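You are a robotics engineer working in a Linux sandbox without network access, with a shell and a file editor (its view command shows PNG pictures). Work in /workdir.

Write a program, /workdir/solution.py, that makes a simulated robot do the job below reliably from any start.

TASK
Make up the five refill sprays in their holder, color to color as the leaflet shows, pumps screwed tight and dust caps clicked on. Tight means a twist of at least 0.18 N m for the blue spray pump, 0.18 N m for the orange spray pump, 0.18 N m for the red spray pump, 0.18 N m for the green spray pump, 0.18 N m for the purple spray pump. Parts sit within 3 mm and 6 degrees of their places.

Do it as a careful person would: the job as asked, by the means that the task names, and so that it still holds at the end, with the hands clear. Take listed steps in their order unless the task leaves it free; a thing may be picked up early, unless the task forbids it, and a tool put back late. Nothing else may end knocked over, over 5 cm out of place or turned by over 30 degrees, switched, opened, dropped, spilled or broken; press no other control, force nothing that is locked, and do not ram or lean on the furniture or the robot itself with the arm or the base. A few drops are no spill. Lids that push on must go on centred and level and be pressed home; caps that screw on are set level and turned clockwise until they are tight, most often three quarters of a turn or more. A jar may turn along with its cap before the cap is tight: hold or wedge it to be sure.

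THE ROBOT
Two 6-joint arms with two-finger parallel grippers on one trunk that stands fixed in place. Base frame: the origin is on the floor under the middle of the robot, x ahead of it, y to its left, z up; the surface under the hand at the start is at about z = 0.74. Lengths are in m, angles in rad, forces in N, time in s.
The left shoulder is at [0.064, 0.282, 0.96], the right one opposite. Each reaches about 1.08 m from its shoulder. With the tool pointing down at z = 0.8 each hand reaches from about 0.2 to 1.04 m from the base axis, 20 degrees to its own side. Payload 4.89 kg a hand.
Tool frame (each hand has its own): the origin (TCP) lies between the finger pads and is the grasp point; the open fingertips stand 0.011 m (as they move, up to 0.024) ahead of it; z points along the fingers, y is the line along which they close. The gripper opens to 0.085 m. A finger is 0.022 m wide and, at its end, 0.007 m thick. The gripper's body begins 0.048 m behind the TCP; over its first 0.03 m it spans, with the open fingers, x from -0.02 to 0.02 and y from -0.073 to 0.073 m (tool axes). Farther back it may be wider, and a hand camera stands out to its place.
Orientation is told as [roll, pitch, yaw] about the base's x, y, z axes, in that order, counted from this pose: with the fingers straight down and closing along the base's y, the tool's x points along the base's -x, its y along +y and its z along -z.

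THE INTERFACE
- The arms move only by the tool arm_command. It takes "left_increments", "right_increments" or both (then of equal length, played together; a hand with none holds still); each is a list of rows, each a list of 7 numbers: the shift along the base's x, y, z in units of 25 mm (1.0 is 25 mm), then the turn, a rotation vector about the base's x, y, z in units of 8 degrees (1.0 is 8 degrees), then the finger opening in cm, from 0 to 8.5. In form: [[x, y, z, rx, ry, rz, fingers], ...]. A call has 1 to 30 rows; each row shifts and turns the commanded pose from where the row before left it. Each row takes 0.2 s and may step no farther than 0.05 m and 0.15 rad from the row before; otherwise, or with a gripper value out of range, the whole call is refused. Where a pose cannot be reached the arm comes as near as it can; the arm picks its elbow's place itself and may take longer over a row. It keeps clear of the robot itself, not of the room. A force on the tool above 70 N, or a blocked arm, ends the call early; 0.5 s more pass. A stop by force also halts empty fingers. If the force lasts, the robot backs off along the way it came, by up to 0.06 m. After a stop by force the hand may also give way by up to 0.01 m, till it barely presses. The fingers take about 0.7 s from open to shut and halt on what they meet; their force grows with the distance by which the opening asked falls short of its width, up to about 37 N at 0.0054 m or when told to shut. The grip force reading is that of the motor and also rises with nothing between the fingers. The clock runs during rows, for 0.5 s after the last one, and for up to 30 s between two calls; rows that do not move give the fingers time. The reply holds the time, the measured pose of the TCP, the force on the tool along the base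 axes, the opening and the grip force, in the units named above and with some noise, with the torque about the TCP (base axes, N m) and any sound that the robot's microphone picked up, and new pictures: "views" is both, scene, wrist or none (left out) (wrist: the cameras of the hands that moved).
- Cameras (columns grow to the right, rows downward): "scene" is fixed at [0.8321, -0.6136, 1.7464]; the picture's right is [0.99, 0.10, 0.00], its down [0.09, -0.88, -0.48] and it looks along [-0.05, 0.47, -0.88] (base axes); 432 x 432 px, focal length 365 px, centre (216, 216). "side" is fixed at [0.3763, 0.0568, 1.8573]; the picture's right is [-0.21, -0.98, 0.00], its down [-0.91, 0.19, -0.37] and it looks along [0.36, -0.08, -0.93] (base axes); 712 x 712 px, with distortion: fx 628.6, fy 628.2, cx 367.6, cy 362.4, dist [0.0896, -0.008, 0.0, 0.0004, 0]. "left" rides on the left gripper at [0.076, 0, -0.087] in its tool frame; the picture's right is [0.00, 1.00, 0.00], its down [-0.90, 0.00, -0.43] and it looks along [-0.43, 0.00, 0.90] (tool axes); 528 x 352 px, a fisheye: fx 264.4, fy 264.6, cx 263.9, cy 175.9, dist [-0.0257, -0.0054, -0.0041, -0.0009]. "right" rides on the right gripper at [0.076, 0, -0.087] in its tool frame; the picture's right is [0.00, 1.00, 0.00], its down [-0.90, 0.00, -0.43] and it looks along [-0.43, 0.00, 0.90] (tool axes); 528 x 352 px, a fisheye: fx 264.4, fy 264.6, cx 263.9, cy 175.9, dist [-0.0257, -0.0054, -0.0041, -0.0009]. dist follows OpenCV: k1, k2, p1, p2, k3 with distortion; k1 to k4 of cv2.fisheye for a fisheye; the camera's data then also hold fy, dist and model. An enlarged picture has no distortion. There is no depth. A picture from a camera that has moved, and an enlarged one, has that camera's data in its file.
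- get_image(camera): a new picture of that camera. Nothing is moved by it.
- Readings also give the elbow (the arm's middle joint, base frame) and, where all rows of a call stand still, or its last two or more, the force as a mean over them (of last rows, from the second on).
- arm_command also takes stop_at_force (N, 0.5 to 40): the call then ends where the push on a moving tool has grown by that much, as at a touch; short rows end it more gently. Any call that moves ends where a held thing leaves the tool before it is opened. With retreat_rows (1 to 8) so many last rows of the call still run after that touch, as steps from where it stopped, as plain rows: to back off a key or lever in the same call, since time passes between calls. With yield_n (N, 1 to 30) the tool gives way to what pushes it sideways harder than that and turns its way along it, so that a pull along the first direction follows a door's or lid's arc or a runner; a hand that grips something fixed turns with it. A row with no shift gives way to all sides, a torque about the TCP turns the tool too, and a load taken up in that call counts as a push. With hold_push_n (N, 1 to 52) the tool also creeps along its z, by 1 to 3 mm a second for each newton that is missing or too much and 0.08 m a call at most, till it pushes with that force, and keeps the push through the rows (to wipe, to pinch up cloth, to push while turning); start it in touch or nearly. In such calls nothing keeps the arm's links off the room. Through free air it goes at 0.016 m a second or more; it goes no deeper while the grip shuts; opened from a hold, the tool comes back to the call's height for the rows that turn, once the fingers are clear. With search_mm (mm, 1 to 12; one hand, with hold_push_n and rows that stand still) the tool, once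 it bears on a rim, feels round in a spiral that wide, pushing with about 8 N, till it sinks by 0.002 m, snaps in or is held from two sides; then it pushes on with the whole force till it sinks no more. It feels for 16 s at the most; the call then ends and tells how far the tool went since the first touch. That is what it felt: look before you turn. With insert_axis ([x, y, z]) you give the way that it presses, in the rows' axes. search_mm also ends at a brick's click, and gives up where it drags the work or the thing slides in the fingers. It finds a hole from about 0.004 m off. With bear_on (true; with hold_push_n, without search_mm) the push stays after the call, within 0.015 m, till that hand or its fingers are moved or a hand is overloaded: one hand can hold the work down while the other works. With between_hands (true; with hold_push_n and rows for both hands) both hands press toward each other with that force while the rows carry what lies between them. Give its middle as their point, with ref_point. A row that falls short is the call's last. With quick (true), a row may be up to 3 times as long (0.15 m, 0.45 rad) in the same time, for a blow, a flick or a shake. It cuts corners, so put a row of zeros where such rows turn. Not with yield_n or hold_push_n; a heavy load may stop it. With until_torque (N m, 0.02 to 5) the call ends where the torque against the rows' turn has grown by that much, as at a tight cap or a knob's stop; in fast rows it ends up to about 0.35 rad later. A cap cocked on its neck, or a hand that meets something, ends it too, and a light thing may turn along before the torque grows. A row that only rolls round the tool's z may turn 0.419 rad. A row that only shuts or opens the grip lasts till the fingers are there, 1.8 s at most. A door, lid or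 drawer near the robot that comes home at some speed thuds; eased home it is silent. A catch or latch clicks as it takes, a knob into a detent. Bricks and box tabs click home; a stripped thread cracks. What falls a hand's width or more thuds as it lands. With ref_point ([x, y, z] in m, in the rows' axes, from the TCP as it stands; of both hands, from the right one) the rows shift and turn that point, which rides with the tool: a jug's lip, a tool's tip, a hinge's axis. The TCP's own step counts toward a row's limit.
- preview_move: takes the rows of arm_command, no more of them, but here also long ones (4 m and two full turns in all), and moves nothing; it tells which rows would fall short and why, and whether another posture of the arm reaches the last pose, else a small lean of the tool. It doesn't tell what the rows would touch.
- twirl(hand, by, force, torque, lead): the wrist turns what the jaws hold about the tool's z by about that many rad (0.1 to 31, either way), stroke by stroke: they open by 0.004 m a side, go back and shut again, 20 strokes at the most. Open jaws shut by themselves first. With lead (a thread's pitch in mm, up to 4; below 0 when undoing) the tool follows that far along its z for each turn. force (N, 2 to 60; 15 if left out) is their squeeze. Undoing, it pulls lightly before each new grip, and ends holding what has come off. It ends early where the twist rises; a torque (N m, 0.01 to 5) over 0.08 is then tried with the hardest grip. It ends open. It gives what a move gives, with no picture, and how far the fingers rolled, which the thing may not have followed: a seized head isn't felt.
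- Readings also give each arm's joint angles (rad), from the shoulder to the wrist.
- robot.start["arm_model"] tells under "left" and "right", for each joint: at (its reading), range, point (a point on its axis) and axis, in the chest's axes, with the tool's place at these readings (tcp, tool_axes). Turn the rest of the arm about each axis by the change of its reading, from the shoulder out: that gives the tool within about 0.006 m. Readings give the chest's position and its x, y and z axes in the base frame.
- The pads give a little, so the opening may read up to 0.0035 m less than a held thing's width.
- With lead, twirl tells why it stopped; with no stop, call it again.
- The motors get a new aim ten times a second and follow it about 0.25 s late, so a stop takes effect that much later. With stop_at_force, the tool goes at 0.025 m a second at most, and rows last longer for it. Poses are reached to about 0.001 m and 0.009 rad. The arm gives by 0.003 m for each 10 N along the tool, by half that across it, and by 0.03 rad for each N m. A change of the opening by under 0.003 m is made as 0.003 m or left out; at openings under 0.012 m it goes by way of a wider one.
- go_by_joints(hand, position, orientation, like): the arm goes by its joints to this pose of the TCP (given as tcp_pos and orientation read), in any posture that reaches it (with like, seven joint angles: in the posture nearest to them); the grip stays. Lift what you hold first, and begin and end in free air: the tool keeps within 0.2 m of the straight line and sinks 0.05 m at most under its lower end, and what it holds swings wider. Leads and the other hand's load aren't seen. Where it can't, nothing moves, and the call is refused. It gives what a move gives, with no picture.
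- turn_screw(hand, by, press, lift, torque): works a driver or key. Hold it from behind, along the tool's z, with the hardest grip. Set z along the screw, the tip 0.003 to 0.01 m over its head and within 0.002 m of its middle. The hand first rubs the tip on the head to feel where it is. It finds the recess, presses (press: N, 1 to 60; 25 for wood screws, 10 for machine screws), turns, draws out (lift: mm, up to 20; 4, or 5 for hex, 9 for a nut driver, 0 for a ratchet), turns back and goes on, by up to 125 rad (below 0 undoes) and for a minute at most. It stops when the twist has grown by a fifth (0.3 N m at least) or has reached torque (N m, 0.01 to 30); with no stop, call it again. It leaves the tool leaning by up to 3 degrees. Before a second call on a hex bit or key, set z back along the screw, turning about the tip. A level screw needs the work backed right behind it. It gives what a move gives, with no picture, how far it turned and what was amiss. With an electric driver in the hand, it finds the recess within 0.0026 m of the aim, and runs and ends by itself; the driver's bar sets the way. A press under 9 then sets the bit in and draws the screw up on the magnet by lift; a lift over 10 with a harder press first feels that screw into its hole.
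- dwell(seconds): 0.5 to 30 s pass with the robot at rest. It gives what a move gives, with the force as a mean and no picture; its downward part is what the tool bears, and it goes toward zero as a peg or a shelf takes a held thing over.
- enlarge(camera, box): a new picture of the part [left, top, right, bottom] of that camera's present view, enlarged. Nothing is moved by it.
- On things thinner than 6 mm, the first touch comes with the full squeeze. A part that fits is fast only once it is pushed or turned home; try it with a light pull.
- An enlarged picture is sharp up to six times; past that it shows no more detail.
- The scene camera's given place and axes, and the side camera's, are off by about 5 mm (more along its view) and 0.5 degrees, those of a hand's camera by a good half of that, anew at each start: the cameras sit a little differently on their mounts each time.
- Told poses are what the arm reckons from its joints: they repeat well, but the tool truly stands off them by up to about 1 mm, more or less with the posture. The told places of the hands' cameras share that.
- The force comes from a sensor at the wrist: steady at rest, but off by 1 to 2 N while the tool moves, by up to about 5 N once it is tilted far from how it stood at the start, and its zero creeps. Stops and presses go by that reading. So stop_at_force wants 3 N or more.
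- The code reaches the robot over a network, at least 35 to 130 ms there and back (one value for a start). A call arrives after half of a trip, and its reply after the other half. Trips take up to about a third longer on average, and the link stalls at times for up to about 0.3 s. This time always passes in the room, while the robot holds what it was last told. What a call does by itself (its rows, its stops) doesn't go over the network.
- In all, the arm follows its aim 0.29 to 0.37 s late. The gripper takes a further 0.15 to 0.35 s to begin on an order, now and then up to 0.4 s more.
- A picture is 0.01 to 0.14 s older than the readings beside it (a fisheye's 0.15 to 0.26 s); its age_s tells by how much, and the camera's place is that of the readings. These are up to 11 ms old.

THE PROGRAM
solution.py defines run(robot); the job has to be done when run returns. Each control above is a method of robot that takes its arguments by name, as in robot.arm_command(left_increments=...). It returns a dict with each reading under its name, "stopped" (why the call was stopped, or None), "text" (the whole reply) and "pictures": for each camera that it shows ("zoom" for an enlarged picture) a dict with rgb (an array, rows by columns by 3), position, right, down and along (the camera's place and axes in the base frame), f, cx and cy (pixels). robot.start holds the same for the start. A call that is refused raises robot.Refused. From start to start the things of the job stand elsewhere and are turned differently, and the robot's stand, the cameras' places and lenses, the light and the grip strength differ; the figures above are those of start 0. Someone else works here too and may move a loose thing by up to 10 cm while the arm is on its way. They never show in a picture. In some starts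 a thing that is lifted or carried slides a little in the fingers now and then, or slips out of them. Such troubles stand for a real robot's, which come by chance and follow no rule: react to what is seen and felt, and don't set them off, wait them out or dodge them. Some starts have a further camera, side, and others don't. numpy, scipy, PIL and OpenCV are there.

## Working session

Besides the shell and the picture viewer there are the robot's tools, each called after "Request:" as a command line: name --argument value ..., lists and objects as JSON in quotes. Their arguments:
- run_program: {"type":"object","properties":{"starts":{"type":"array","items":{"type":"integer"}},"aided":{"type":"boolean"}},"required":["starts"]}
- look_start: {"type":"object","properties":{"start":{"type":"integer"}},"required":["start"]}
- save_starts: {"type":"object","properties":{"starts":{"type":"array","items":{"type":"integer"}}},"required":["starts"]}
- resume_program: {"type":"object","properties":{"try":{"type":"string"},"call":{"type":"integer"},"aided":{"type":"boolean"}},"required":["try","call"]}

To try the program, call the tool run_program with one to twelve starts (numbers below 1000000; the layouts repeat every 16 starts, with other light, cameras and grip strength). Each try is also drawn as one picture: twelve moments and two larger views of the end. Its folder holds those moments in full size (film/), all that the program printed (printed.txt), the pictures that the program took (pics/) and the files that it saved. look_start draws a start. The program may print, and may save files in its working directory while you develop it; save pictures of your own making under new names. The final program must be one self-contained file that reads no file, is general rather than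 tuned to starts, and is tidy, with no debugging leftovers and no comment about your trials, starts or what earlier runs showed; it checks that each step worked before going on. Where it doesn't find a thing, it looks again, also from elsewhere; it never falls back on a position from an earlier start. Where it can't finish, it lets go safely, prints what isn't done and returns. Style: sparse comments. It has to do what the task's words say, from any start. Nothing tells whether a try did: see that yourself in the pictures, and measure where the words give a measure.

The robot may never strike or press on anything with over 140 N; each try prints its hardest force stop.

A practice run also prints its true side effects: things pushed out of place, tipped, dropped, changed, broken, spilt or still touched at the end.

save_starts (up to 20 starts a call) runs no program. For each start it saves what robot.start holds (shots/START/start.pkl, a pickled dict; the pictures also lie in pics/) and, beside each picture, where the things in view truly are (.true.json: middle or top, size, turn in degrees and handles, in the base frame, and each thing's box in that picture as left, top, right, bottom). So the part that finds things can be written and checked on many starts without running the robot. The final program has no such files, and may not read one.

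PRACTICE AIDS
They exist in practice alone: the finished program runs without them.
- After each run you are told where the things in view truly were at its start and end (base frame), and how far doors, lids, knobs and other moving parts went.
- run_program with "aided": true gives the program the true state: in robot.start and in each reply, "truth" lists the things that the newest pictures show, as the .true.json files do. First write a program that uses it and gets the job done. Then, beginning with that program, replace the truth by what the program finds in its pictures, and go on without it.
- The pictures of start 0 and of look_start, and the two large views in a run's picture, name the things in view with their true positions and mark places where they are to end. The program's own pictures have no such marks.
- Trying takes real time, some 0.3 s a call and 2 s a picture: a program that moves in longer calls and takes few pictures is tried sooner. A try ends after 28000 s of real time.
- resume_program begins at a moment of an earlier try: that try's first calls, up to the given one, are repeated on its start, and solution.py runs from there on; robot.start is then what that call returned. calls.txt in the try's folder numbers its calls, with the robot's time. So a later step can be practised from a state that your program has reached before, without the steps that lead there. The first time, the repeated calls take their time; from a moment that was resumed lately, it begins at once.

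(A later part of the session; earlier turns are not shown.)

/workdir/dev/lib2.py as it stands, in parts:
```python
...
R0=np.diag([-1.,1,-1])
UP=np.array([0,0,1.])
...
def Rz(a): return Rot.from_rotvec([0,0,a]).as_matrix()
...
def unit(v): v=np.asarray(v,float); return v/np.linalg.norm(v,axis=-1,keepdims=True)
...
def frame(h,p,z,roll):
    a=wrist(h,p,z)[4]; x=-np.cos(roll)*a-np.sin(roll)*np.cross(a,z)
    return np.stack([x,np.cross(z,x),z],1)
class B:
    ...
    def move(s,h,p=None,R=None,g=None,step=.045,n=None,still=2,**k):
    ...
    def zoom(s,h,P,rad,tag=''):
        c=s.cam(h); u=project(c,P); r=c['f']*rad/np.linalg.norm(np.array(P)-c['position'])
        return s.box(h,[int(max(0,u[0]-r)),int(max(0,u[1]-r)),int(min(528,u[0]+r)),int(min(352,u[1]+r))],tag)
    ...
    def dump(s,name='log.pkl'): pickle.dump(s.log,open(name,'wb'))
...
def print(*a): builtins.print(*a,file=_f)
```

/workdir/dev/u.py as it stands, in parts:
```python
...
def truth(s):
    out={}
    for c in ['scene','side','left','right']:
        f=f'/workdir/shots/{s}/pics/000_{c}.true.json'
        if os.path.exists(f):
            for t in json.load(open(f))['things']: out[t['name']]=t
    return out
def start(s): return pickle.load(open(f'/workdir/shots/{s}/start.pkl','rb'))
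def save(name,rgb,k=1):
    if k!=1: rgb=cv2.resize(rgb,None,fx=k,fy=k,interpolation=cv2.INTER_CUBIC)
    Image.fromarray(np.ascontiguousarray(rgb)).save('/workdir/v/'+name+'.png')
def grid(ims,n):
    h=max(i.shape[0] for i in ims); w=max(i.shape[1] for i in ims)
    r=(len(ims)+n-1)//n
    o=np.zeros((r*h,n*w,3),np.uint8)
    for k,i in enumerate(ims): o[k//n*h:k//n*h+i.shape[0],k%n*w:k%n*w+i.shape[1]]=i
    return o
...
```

View /workdir/v/a.png

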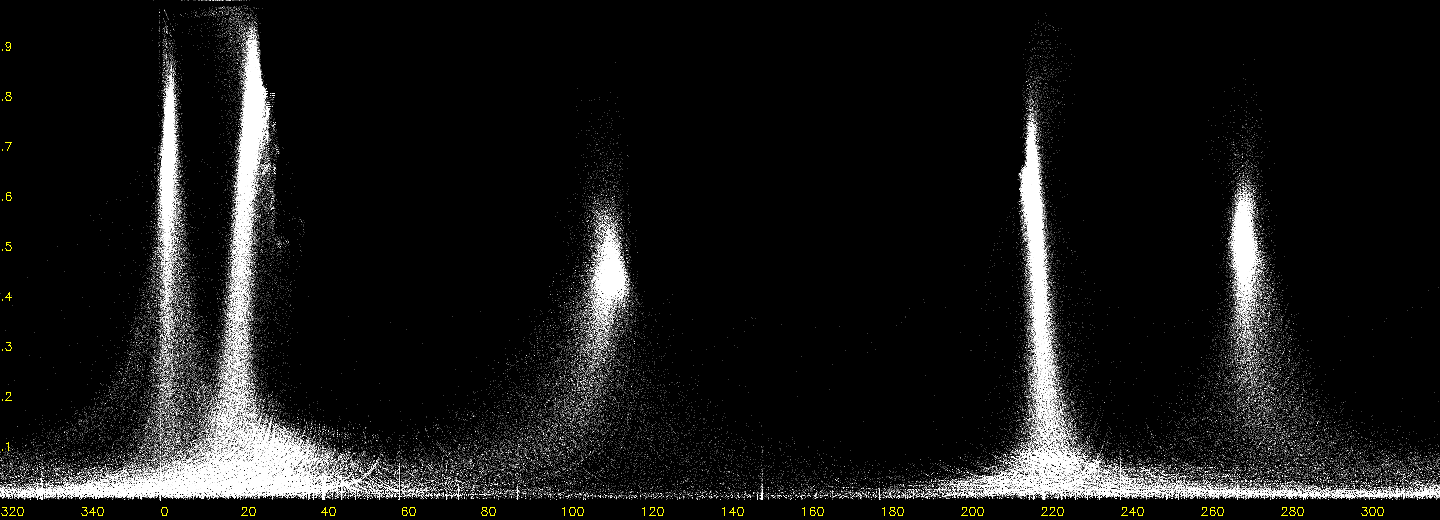

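```bash
cd /workdir; ls; ls dev runs v | head -100; cat dev/u.py; cat dev/lib2.py
```

```text
dev
pics
runs
shots
solution.py
start0
v
dev:
lib0.py
lib1.py
lib2.py
u.py

runs:
002_start0
003_start14
004_start0
004_start1
004_start10
004_start11
004_start2
004_start3
004_start4
004_start5
004_start6
004_start7
004_start8
004_start9
005_start12
005_start13
005_start14
005_start15

v:
a.png
b.png
c.png
import json, pickle, numpy as np, cv2, glob, os
from PIL import Image
def truth(s):
    out={}
    for c in ['scene','side','left','right']:
        f=f'/workdir/shots/{s}/pics/000_{c}.true.json'
        if os.path.exists(f):
            for t in json.load(open(f))['things']: out[t['name']]=t
    return out
def start(s): return pickle.load(open(f'/workdir/shots/{s}/start.pkl','rb'))
def save(name,rgb,k=1):
    if k!=1: rgb=cv2.resize(rgb,None,fx=k,fy=k,interpolation=cv2.INTER_CUBIC)
    Image.fromarray(np.ascontiguousarray(rgb)).save('/workdir/v/'+name+'.png')
def grid(ims,n):
    h=max(i.shape[0] for i in ims); w=max(i.shape[1] for i in ims)
    r=(len(ims)+n-1)//n
    o=np.zeros((r*h,n*w,3),np.uint8)
    for k,i in enumerate(ims): o[k//n*h:k//n*h+i.shape[0],k%n*w:k%n*w+i.shape[1]]=i
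    return o
def ld(f): return np.array(Image.open(f).convert('RGB'))
def surv(s):
    return pickle.load(open('/workdir/runs/%s_start%d/log.pkl'%('004' if s<12 else '005',s),'rb'))
def proj(c,P):
    d=np.asarray(P,float)-c['position']; x,y,z=d@c['right'],d@c['down'],d@c['along']
    return np.stack([c['cx']+c['f']*x/z,c['cy']+c['f']*y/z],-1)
def ortho(c,o,ex,ey,n,m,res):
    i,j=np.meshgrid(np.arange(m)-m/2,np.arange(n)-n/2)
    P=np.array(o)+res*(i[...,None]*np.array(ex)+j[...,None]*np.array(ey))
    u=(proj(c,P)-.5).astype(np.float32)
    return cv2.remap(c['rgb'],u[...,0],u[...,1],cv2.INTER_LINEAR)
def ruled(im,res,step=.01):
    im=im.copy(); n,m=im.shape[:2]
    for k in range(-100,101):
        x=int(round(m/2+k*step/res)); y=int(round(n/2+k*step/res))
        L=14 if k%5==0 else 6
        if 0<=x<m:
            im[:L,x]=(255,255,0); im[-L:,x]=(255,255,0)
            if k%5==0: cv2.putText(im,'%d'%round(k*step*1000),(x-10,26),0,.4,(255,255,0))
        if 0<=y<n:
            im[y,:L]=(255,255,0); im[y,-L:]=(255,255,0)
            if k%5==0: cv2.putText(im,'%d'%round(k*step*1000),(16,y+4),0,.4,(255,255,0))
    return im
import numpy as np, pickle, cv2
from scipy.spatial.transform import Rotation as Rot
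R0=np.diag([-1.,1,-1])
UP=np.array([0,0,1.])
def rot(o): return Rot.from_euler('xyz',o).as_matrix()@R0
def Rz(a): return Rot.from_rotvec([0,0,a]).as_matrix()
def Rv(v): return Rot.from_rotvec(v).as_matrix()
def unit(v): v=np.asarray(v,float); return v/np.linalg.norm(v,axis=-1,keepdims=True)
def project(c,P):
    d=np.asarray(P,float)-c['position']; x,y,z=d@c['right'],d@c['down'],d@c['along']
    if c.get('model')=='fisheye':
        r=np.hypot(x,y)+1e-12; th=np.arctan2(r,z); k=c['dist']
        s=th*(1+k[0]*th**2+k[1]*th**4+k[2]*th**6+k[3]*th**8)/r
    else: s=1/z
    return np.stack([c['cx']+c['f']*x*s,c['cy']+c.get('fy',c['f'])*y*s],-1)
SIDE={'left':1,'right':-1}
def wrist(h,p,z):
    s=SIDE[h]; w=p-.2421*z-[.06,.42*s,.96]
    phi=np.arctan2(w[1],w[0])+s*np.arcsin(.134/np.hypot(w[0],w[1]))
    r=np.array([np.cos(phi),np.sin(phi),0]); l=np.array([-r[1],r[0],0])
    return w,phi,r,l,unit(np.cross(z,l))
def ik(h,p,R):
    z=R[:,2]; w,phi,r,l,a=wrist(h,p,z); w1=w-.1*a; rad=w1@r
    c3=(rad**2+w1[2]**2-.425**2-.392**2)/(2*.425*.392)
    q3=np.arccos(np.clip(c3,-1,1)); q2=np.arctan2(rad,w1[2])-np.arctan2(.392*np.sin(q3),.425+.392*np.cos(q3))
    return np.array([phi,q2,q3,q2+q3+np.arctan2(a[2],a@r),np.arccos(z@l),np.arctan2(-R[:,0]@np.cross(a,z),-R[:,0]@a)])
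def frame(h,p,z,roll):
    a=wrist(h,p,z)[4]; x=-np.cos(roll)*a-np.sin(roll)*np.cross(a,z)
    return np.stack([x,np.cross(z,x),z],1)
class B:
    def __init__(s,robot):
        s.r=robot; s.last=robot.start; s.g={h:robot.start[h+'_grip_width'] for h in('left','right')}
        s.log=[]; s.mount={}
        for h in s.g:
            c=robot.start['pictures'][h]; p,R=s.pose(h)
            s.mount[h]=dict(c,position=R.T@(c['position']-p),right=R.T@c['right'],down=R.T@c['down'],along=R.T@c['along'])
    def pose(s,h): return np.array(s.last[h+'_tcp_pos']),rot(s.last[h+'_orientation'])
    def cam(s,h):
        p,R=s.pose(h); m=s.mount[h]
        return dict(m,position=p+R@m['position'],right=R@m['right'],down=R@m['down'],along=R@m['along'])
    def show(s,h,tag=''):
        print(tag,h,'t',s.last['t'],'at',s.last[h+'_tcp_pos'],s.last[h+'_orientation'],'F',s.last[h+'_force'],'M',s.last[h+'_moment'],'w',s.last[h+'_grip_width'],s.last[h+'_finger_force'],{k:v for k,v in s.last.items() if not k.startswith(('left','right','chest')) and k not in('t','text','truth','pictures') and v is not None})
    def move(s,h,p=None,R=None,g=None,step=.045,n=None,still=2,**k):
        p0,Ra=s.pose(h)
        p=p0 if p is None else np.array(p,float); R=Ra if R is None else R
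        if g is not None: s.g[h]=g
        r0,r1=ik(h,p0,Ra)[5],ik(h,p,R)[5]
        n=n or int(max(1,np.ceil(np.linalg.norm(p-p0)/step)))
        while True:
            P=[p0+(p-p0)*t for t in np.linspace(0,1,n+1)]
            Rs=[frame(h,q,unit(Ra[:,2]*(1-t)+R[:,2]*t),r0+(r1-r0)*t) for q,t in zip(P,np.linspace(0,1,n+1))]
            W=[Rot.from_matrix(b@a.T).as_rotvec() for a,b in zip(Rs,Rs[1:])]
            if max(np.linalg.norm(w) for w in W)<.145: break
            n+=1
        gg=min(8.5,s.g[h]*100)
        rows=[[float(x) for x in list((p-p0)/n/.025)+list(np.degrees(w)/8)+[gg]] for w in W]+[[0]*6+[gg]]*still
        while rows:
            s.last=s.r.arm_command(**{h+'_increments':rows[:30]},**k); rows=rows[30:]
            if s.last['stopped']: break
        q,Q=s.pose(h)
        s.show(h,'err %s %s'%(np.round((q-p)*1000,1),np.round(Rot.from_matrix(Q@R.T).as_rotvec(),3)))
        return s.last
    def box(s,h,box,tag=''):
        try: z=s.r.enlarge(camera=h,box=box)['pictures']['zoom']
        except s.r.Refused as e: print('refused',box,e); return
        s.log.append(dict(z,tag=tag,hand=h,pose=s.pose(h),box=box,w=s.last[h+'_grip_width'],q=s.last[h+'_joint angles'])); return z
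    def zoom(s,h,P,rad,tag=''):
        c=s.cam(h); u=project(c,P); r=c['f']*rad/np.linalg.norm(np.array(P)-c['position'])
        return s.box(h,[int(max(0,u[0]-r)),int(max(0,u[1]-r)),int(min(528,u[0]+r)),int(min(352,u[1]+r))],tag)
    def pic(s,h,tag=''):
        z=s.r.get_image(camera=h)['pictures'][h]
        s.log.append(dict(z,tag=tag,hand=h,pose=s.pose(h))); return z
    def dump(s,name='log.pkl'): pickle.dump(s.log,open(name,'wb'))
import builtins
_f=open('dbg.txt','w',buffering=1)
def print(*a): builtins.print(*a,file=_f)
```

View /workdir/start0/pics/000_side.png

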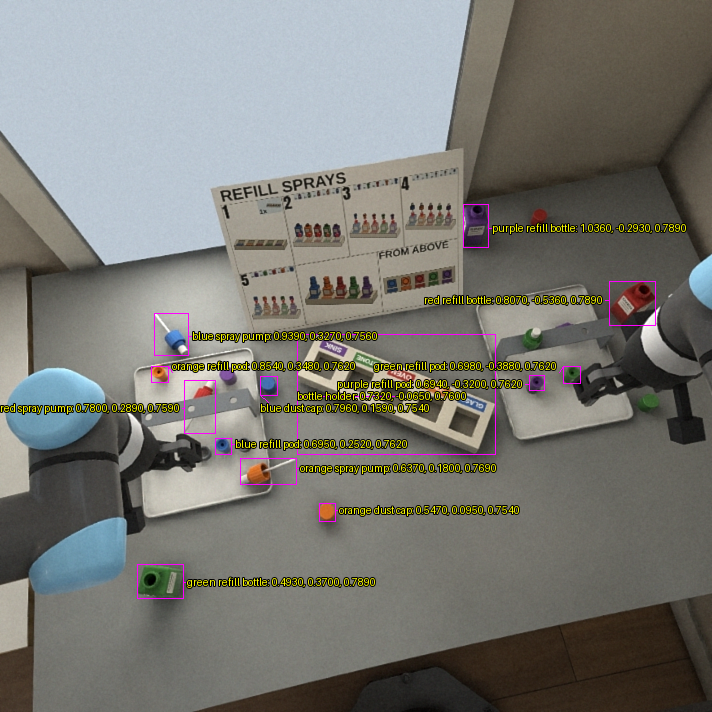

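```bash
cd /workdir/dev; python -c "
from u import *
L=pickle.load(open('/workdir/runs/003_start14/log.pkl','rb'))
print([(i,e['tag'],int(e['f'])) for i,e in enumerate(L)])
save('a',grid([cv2.resize(e['rgb'],(264,264)) for e in L],6))
for s in range(1):
  for k,t in truth(s).items(): print(k,{a:b for a,b in t.items() if a not in('name','box')})
"
```

```text
Traceback (most recent call last):
  File "<string>", line 4, in <module>
    print([(i,e['tag'],int(e['f'])) for i,e in enumerate(L)])
                           ~^^^^^
KeyError: 'f'
```

View /workdir/v/a.png

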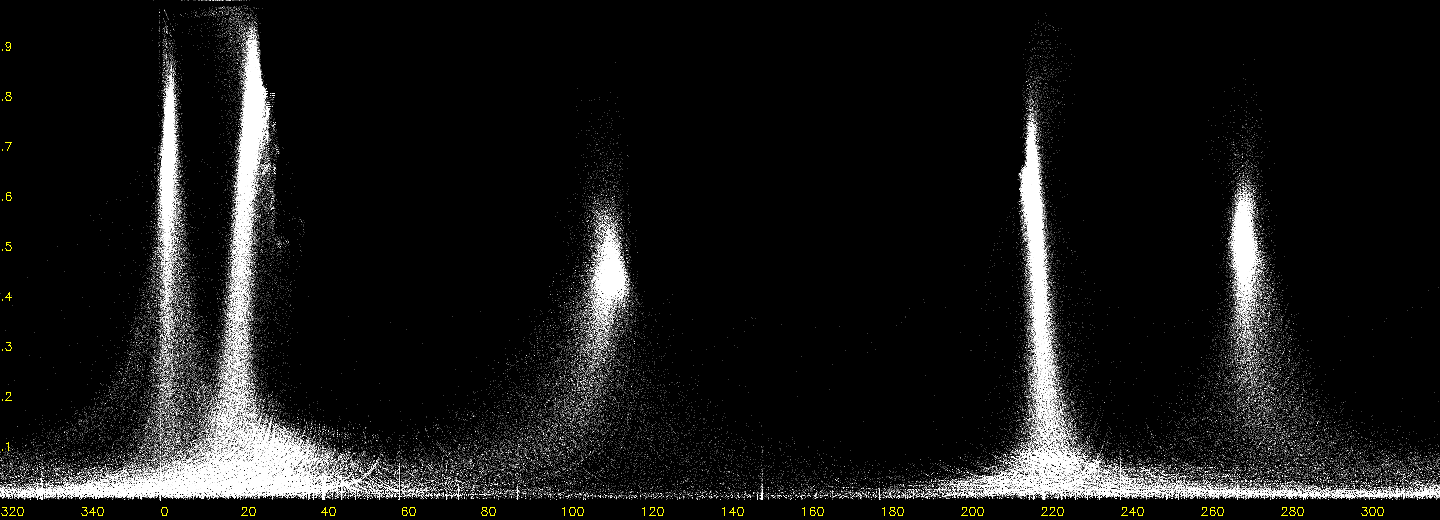

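```bash
cd /workdir/dev; python -c "
from u import *
L=pickle.load(open('/workdir/runs/003_start14/log.pkl','rb'))
print([(i,e['tag'],int(e.get('f',0))) for i,e in enumerate(L)])
L=[e for e in L if 'rgb' in e]
save('a',grid([cv2.resize(e['rgb'],(264,264)) for e in L],6))
for s in range(1):
  for k,t in truth(s).items(): print(k,{a:b for a,b in t.items() if a not in('name','box')})
"
```

```text
[(0, 'green refill bottle', 766), (1, 'green refill bottle', 767), (2, 'green refill bottle', 771), (3, 'green refill bottle', 757), (4, 'green refill bottle', 264), (5, 'green refill bottle', 774), (6, 'red refill pod', 1610), (7, 'red refill pod', 1714), (8, 'red refill pod', 1698), (9, 'red refill pod', 1532), (10, 'red refill pod', 264), (11, 'red refill pod', 1552), (12, 'orange spray pump', 1017), (13, 'orange spray pump', 947), (14, 'orange spray pump', 1095), (15, 'orange spray pump', 264), (16, 'orange spray pump', 1077), (17, 'orange dust cap', 1969), (18, 'orange dust cap', 1969), (19, 'orange dust cap', 1969), (20, 'orange dust cap', 264), (21, 'orange dust cap', 1969), (22, 'grip', 665), (23, 'grip', 662), (24, 'grip', 1289), (25, 'grip', 1289), (26, 'grip', 264), (27, 'other', 0)]
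bottle holder {'centre': [0.732, -0.065, 0.76], 'size': [0.35, 0.09, 0.04], 'yaw': 55.0, 'tilt': 0, 'foot_top_z': [0.74, 0.78]}
blue refill bottle {'centre': [0.824, 0.477, 0.789], 'size': [0.042, 0.042, 0.098], 'yaw': -152.0, 'tilt': 0, 'foot_top_z': [0.74, 0.838]}
blue refill pod {'centre': [0.695, 0.252, 0.762], 'size': [0.023, 0.023, 0.037], 'yaw': 13.0, 'tilt': 0, 'foot_top_z': [0.744, 0.781]}
orange refill bottle {'centre': [0.644, 0.481, 0.789], 'size': [0.042, 0.042, 0.098], 'yaw': 175.0, 'tilt': 0, 'foot_top_z': [0.74, 0.838]}
orange refill pod {'centre': [0.854, 0.348, 0.762], 'size': [0.023, 0.023, 0.037], 'yaw': 101.0, 'tilt': 0, 'foot_top_z': [0.744, 0.781]}
red refill bottle {'centre': [0.807, -0.536, 0.789], 'size': [0.042, 0.042, 0.098], 'yaw': 108.0, 'tilt': 0, 'foot_top_z': [0.74, 0.838]}
red refill pod {'centre': [0.698, 0.435, 0.758], 'size': [0.023, 0.023, 0.037], 'yaw': -115.0, 'tilt': 0, 'foot_top_z': [0.74, 0.777]}
green refill bottle {'centre': [0.493, 0.37, 0.789], 'size': [0.042, 0.042, 0.098], 'yaw': -19.0, 'tilt': 0, 'foot_top_z': [0.74, 0.838]}
green refill pod {'centre': [0.698, -0.388, 0.762], 'size': [0.023, 0.023, 0.037], 'yaw': 47.0, 'tilt': 0, 'foot_top_z': [0.744, 0.781]}
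purple refill bottle {'centre': [1.036, -0.293, 0.789], 'size': [0.042, 0.042, 0.098], 'yaw': 174.0, 'tilt': 0, 'foot_top_z': [0.74, 0.838]}
purple refill pod {'centre': [0.694, -0.32, 0.762], 'size': [0.023, 0.023, 0.037], 'yaw': -90.0, 'tilt': 0, 'foot_top_z': [0.744, 0.781]}
blue spray pump {'centre': [0.939, 0.327, 0.756], 'size': [0.031, 0.031, 0.106], 'yaw': -153.0, 'tilt': 90, 'foot_top_z': [0.74, 0.771]}
blue dust cap {'centre': [0.796, 0.159, 0.754], 'size': [0.027, 0.027, 0.028], 'yaw': -92.0, 'tilt': 0, 'foot_top_z': [0.74, 0.768]}
orange spray pump {'centre': [0.637, 0.18, 0.769], 'size': [0.031, 0.031, 0.106], 'yaw': 65.0, 'tilt': 111, 'foot_top_z': [0.733, 0.805]}
orange dust cap {'centre': [0.547, 0.095, 0.754], 'size': [0.027, 0.027, 0.028], 'yaw': 28.0, 'tilt': 0, 'foot_top_z': [0.74, 0.768]}
red spray pump {'centre': [0.78, 0.289, 0.759], 'size': [0.031, 0.031, 0.106], 'yaw': -124.0, 'tilt': 90, 'foot_top_z': [0.741, 0.777]}
```

View /workdir/v/a.png

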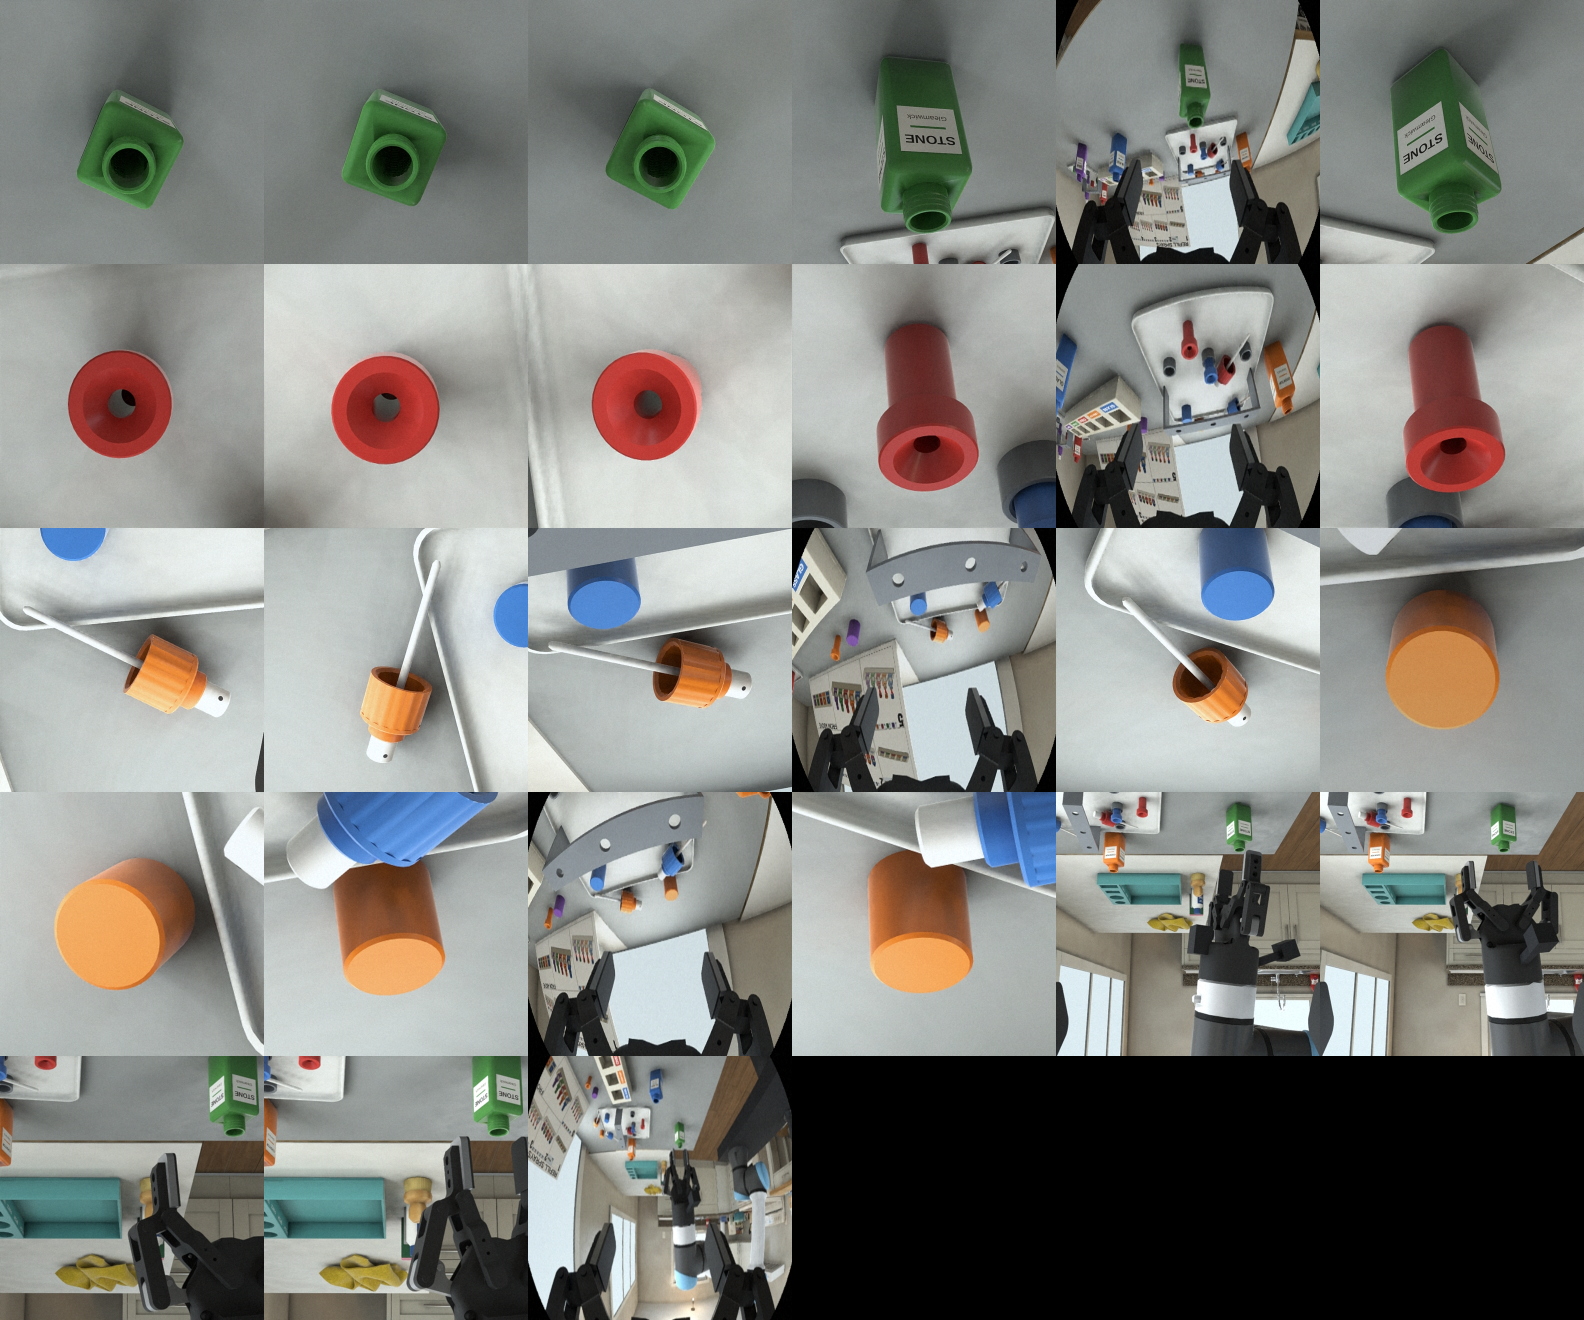

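```bash
cd /workdir/dev; python -c "
from u import *
for s in range(16):
  T=truth(s)
  h=T['bottle holder']
  print(s,'H',h['centre'][:2],h['yaw'])
  for c in ['blue','orange']:
    o='   '
    for k in ['refill bottle','refill pod','spray pump','dust cap']:
      t=T.get(c+' '+k)
      o+=' %s%s'%(k.split()[1][:2],(t['centre'],t['yaw'],t['tilt']) if k=='spray pump' else t['centre'][:2] if k!='refill pod' else t['centre']) if t else ' -'
    print(o.replace(', ',','))
"
```

```text
0 H [0.732, -0.065] 55.0
    bo[0.824,0.477] po[0.695,0.252,0.762] pu([0.939,0.327,0.756],-153.0,90) ca[0.796,0.159]
    bo[0.644,0.481] po[0.854,0.348,0.762] pu([0.637,0.18,0.769],65.0,111) ca[0.547,0.095]
1 H [0.742, 0.06] -90.0
    bo[0.841,0.145] po[0.694,0.39,0.762] pu([0.559,0.174,0.756],106.0,90) ca[0.632,0.444]
    bo[0.698,0.553] po[0.559,0.549,0.758] pu([0.644,0.102,0.756],-87.0,90) ca[0.531,0.13]
2 H [0.801, 0.0] -92.0
    bo[0.874,0.312] po[0.744,0.34,0.762] pu([1.049,0.282,0.755],138.0,90) ca[0.59,0.199]
    bo[0.876,0.508] po[0.704,0.348,0.762] pu([0.684,0.046,0.756],-69.0,90) ca[0.6,0.464]
3 H [0.787, -0.045] -90.0
    bo[0.872,0.304] po[0.744,0.29,0.762] pu([0.732,0.226,0.76],117.0,91) ca[0.872,0.081]
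    bo[0.886,0.146] po[0.915,0.029,0.758] pu([0.628,0.082,0.756],99.0,90) ca[0.606,0.172]
4 H [0.742, -0.09] -90.0
    bo[1.012,0.225] po[0.694,0.24,0.762] pu([0.656,0.373,0.755],122.0,90) ca[0.841,0.069]
    bo[0.828,0.296] po[0.842,-0.017,0.758] pu([0.76,0.138,0.805],-134.0,1) ca[0.765,0.405]
5 H [0.742, -0.13] -27.0
    bo[0.864,0.18] po[0.744,0.24,0.762] pu([0.715,0.383,0.754],61.0,86) ca[1.029,0.321]
    bo[0.811,0.424] po[0.714,0.036,0.758] pu([0.717,0.116,0.767],68.0,93) ca[0.83,0.081]
6 H [0.795, 0.042] -92.0
    bo[0.553,0.127] po[0.744,0.39,0.762] pu([0.702,0.219,0.756],-97.0,90) ca[1.02,0.378]
    bo[0.95,0.591] po[0.656,0.089,0.758] pu([0.695,0.423,0.759],-85.0,90) ca[0.536,0.25]
7 H [0.742, -0.04] -90.0
    bo[0.969,0.307] po[0.694,0.29,0.762] pu([0.576,0.272,0.756],163.0,90) ca[0.558,0.043]
    bo[0.834,0.304] po[0.599,-0.027,0.758] pu([0.503,0.148,0.755],43.0,90) ca[0.7,0.444]
8 H [0.742, 0.11] -90.0
    bo[0.646,0.22] po[0.694,0.44,0.762] pu([0.653,0.289,0.754],-144.0,86) ca[0.538,0.194]
    bo[1.038,0.492] po[0.737,0.598,0.758] pu([0.893,0.469,0.756],9.0,90) ca[0.576,0.398]
9 H [0.795, -0.065] -90.0
    bo[0.878,0.259] po[0.744,0.29,0.762] pu([0.939,0.38,0.756],-47.0,90) ca[0.703,0.117]
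    bo[0.725,0.497] po[0.622,0.058,0.758] pu([0.553,0.079,0.756],18.0,90) ca[0.985,0.296]
10 H [0.797, -0.02] 60.0
    bo[0.881,0.544] po[0.827,0.382,0.762] pu([0.948,0.415,0.76],-163.0,90) ca[0.958,0.121]
    bo[0.801,0.195] po[0.905,0.319,0.762] pu([0.57,0.272,0.755],157.0,90) ca[1.011,0.312]
11 H [0.8, 0.019] -88.0
    bo[0.647,0.499] po[0.744,0.34,0.762] pu([0.92,0.308,0.759],166.0,90) ca[0.901,0.187]
    bo[0.895,0.376] po[0.677,0.124,0.758] pu([0.812,0.484,0.756],120.0,90) ca[0.862,0.49]
12 H [0.795, 0.052] 153.0
    bo[0.94,0.318] po[0.794,0.39,0.762] pu([0.974,0.537,0.755],91.0,90) ca[0.652,0.473]
    bo[0.88,0.576] po[0.754,0.342,0.762] pu([0.897,0.236,0.755],-112.0,90) ca[0.714,0.237]
13 H [0.74, 0.05] -91.0
    bo[0.856,0.159] po[0.695,0.4,0.762] pu([0.855,0.223,0.765],-6.0,111) ca[0.649,0.148]
    bo[0.746,0.571] po[0.499,0.178,0.758] pu([0.581,0.228,0.756],96.0,90) ca[0.448,0.423]
14 H [0.779, -0.033] -87.0
    bo[0.615,0.072] po[0.751,0.321,0.762] pu([0.898,0.392,0.76],-75.0,90) ca[0.883,0.244]
    bo[0.786,0.465] po[0.897,0.037,0.758] pu([0.949,0.25,0.755],-39.0,90) ca[0.965,0.362]
15 H [0.832, 0.047] -93.0
    bo[0.953,0.161] po[0.794,0.39,0.762] pu([0.634,0.208,0.756],26.0,90) ca[0.708,0.124]
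    bo[1.07,0.551] po[0.657,0.147,0.758] pu([0.707,0.034,0.756],-102.0,90) ca[0.744,0.197]
```

```bash
cd /workdir; cat > dev/t1.py <<'E'
def T(b,*names):
    r=b.r.get_image(camera='scene'); d={t['name']:t for t in r['truth']}
    for n in names:
        t=d.get(n); print('   TRUTH',n,t and (t['centre'],t['yaw'],t['tilt'],t['foot_top_z']))
    return d
def down(yaw): return Rz(yaw)@R0
def run(robot):
    b=B(robot); h='left'
    D={t['name']:t for t in robot.start['truth']}
    H=D['bottle holder']; Rh=Rz(np.radians(H['yaw'])); pk=np.array(H['centre'])+Rh@[-.068,.008,0]
    names=['bottle holder','orange refill bottle','orange refill pod','orange spray pump','orange dust cap']
    xy=lambda p,z:np.array([p[0],p[1],z])
    # observer
    b.move('right',[.70,-.16,.93],frame('right',np.array([.70,-.16,.93]),unit([0.1,.75,-.65]),1.3))
    def look(tag,z=.85): b.zoom('right',xy(pk,z),.07,tag)
    t=D['orange refill bottle']; yaw=np.radians((t['yaw']+45)%90-45); c=t['centre']
    b.move(h,xy(c,.95),down(yaw),g=.07)
    b.move(h,xy(c,.82),step=.03)
    b.move(h,g=0,still=0); b.move(h)
    b.zoom(h,xy(c,.8),.05,'held bottle')
    b.move(h,xy(c,.95)); 
    Rp=down(np.radians(H['yaw']%180))
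    b.move(h,xy(pk,.93),Rp); b.move(h,xy(pk,.87))
    b.zoom(h,xy(pk,.8),.06,'over pocket')
    b.move(h,xy(pk,.81),stop_at_force=6,still=0); print(b.last['text'][:300])
    T(b,*names[:2]); look('bottle in')
    b.move(h,g=.06,still=3); b.move(h,xy(pk,.95))
    d=T(b,*names[:2]); bt=d[names[1]]; top=bt['foot_top_z'][1]; pk=np.array(bt['centre'])
    t=D['orange refill pod']; c=t['centre']
    b.move(h,xy(c,.95),down(0),g=.045); b.move(h,xy(c,.777+.0165),step=.03)
    b.move(h,g=0,still=0); b.move(h); b.zoom(h,xy(c,.765),.03,'held pod')
    b.move(h,xy(c,.95)); b.move(h,xy(pk,.95),Rp); b.move(h,xy(pk,top+.037+.0165+.004))
    b.zoom(h,xy(pk,top+.01),.03,'over neck'); T(b,*names[:3])
    b.move(h,xy(pk,top+.0165),stop_at_force=5,still=0); print(b.last['text'][:300])
    T(b,*names[:3]); look('pod in')
    b.move(h,g=.04,still=3); b.move(h,xy(pk,.97)); T(b,*names[:3]); look('pod free')
    t=D['orange spray pump']; a=Rz(np.radians(t['yaw']))[:,0]; c=np.array(t['centre'])+.019*a; th=np.radians(55)
    z=-UP*np.cos(th)-a*np.sin(th); x=-a*np.cos(th)+UP*np.sin(th); Rg=np.stack([x,np.cross(z,x),z],1)
    b.move('right',[.55,-.3,1.05],down(0))
    p=c-.018*z
    b.move(h,p-.06*z+.1*UP,Rg,g=.055); b.move(h,p-.05*z); b.move(h,p,step=.02,stop_at_force=8)
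    b.move(h,g=0,still=0); b.move(h); b.zoom(h,c-.02*a,.055,'held pump'); T(b,names[3])
    b.move(h,p+.2*UP); T(b,names[3])
    bb=np.array([-1.,0,0]); x=-UP*np.cos(th)+bb*np.sin(th); z=-bb*np.cos(th)-UP*np.sin(th); Re=np.stack([x,np.cross(z,x),z],1)
    c=xy(pk,top+.009+.072+.03); b.move(h,c-.018*z,Re); T(b,names[3])
    b.move('right',[.70,-.16,.93],frame('right',np.array([.70,-.16,.93]),unit([0.1,.75,-.65]),1.3))
    b.zoom(h,c-.04*UP,.07,'erect'); look('erect',.88)
    b.dump()
E
cat dev/lib2.py dev/t1.py > solution.py
```

```text
(no output)
```

Request:
run_program --starts '[1]' --aided true

```text
start 1: the program ran to its end; ended at 75 s after 48 calls; force stops 0; side effects: none; picture: runs/006_start1/film.png
truly, at the start (base frame, m): bottle holder middle [0.742, 0.06, 0.76], turned -90.0 degrees; blue refill bottle middle [0.841, 0.145, 0.789], turned 113.0 degrees; blue refill pod middle [0.694, 0.39, 0.762], turned -90.0 degrees; orange refill bottle middle [0.698, 0.553, 0.789], turned -126.0 degrees; orange refill pod middle [0.559, 0.549, 0.758], turned 0.0 degrees; red refill bottle middle [0.642, -0.328, 0.793], turned 180.0 degrees; red refill pod middle [0.823, 0.37, 0.762], turned -160.0 degrees; green refill bottle middle [0.978, 0.428, 0.789], turned 86.0 degrees; green refill pod middle [0.698, -0.282, 0.762], turned -28.0 degrees; purple refill bottle middle [0.959, -0.212, 0.789], turned 24.0 degrees; purple refill pod middle [0.694, -0.22, 0.762], turned -90.0 degrees; blue spray pump middle [0.559, 0.174, 0.756], turned 106.0 degrees; blue dust cap middle [0.632, 0.444, 0.758], turned 71.0 degrees; orange spray pump middle [0.644, 0.102, 0.756], turned -87.0 degrees; orange dust cap middle [0.531, 0.13, 0.754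], turned -83.0 degrees; red spray pump middle [0.774, 0.368, 0.759], turned 119.0 degrees
truly, at the end (base frame, m): bottle holder middle [0.742, 0.06, 0.76], turned -90.0 degrees; blue refill bottle middle [0.841, 0.145, 0.789], turned 113.0 degrees; blue refill pod middle [0.694, 0.39, 0.762], turned -90.0 degrees; orange refill bottle middle [0.75, 0.129, 0.799], turned 0.0 degrees; orange refill pod middle [0.75, 0.129, 0.838], turned 91.0 degrees; red refill bottle middle [0.642, -0.328, 0.793], turned 180.0 degrees; red refill pod middle [0.823, 0.37, 0.762], turned -160.0 degrees; green refill bottle middle [0.978, 0.428, 0.789], turned 86.0 degrees; green refill pod middle [0.698, -0.282, 0.762], turned -28.0 degrees; purple refill bottle middle [0.959, -0.212, 0.789], turned 24.0 degrees; purple refill pod middle [0.694, -0.22, 0.762], turned -90.0 degrees; blue spray pump middle [0.559, 0.174, 0.756], turned 106.0 degrees; blue dust cap middle [0.632, 0.444, 0.758], turned 71.0 degrees; orange spray pump middle [0.665, 0.106, 0.755], turned 7.0 degrees; orange dust cap middle [0.531, 0.13, 0.754], turned -83.0 degrees; red spray pump middle [0.774, 0.368, 0.759], turned 119.0 degrees
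```

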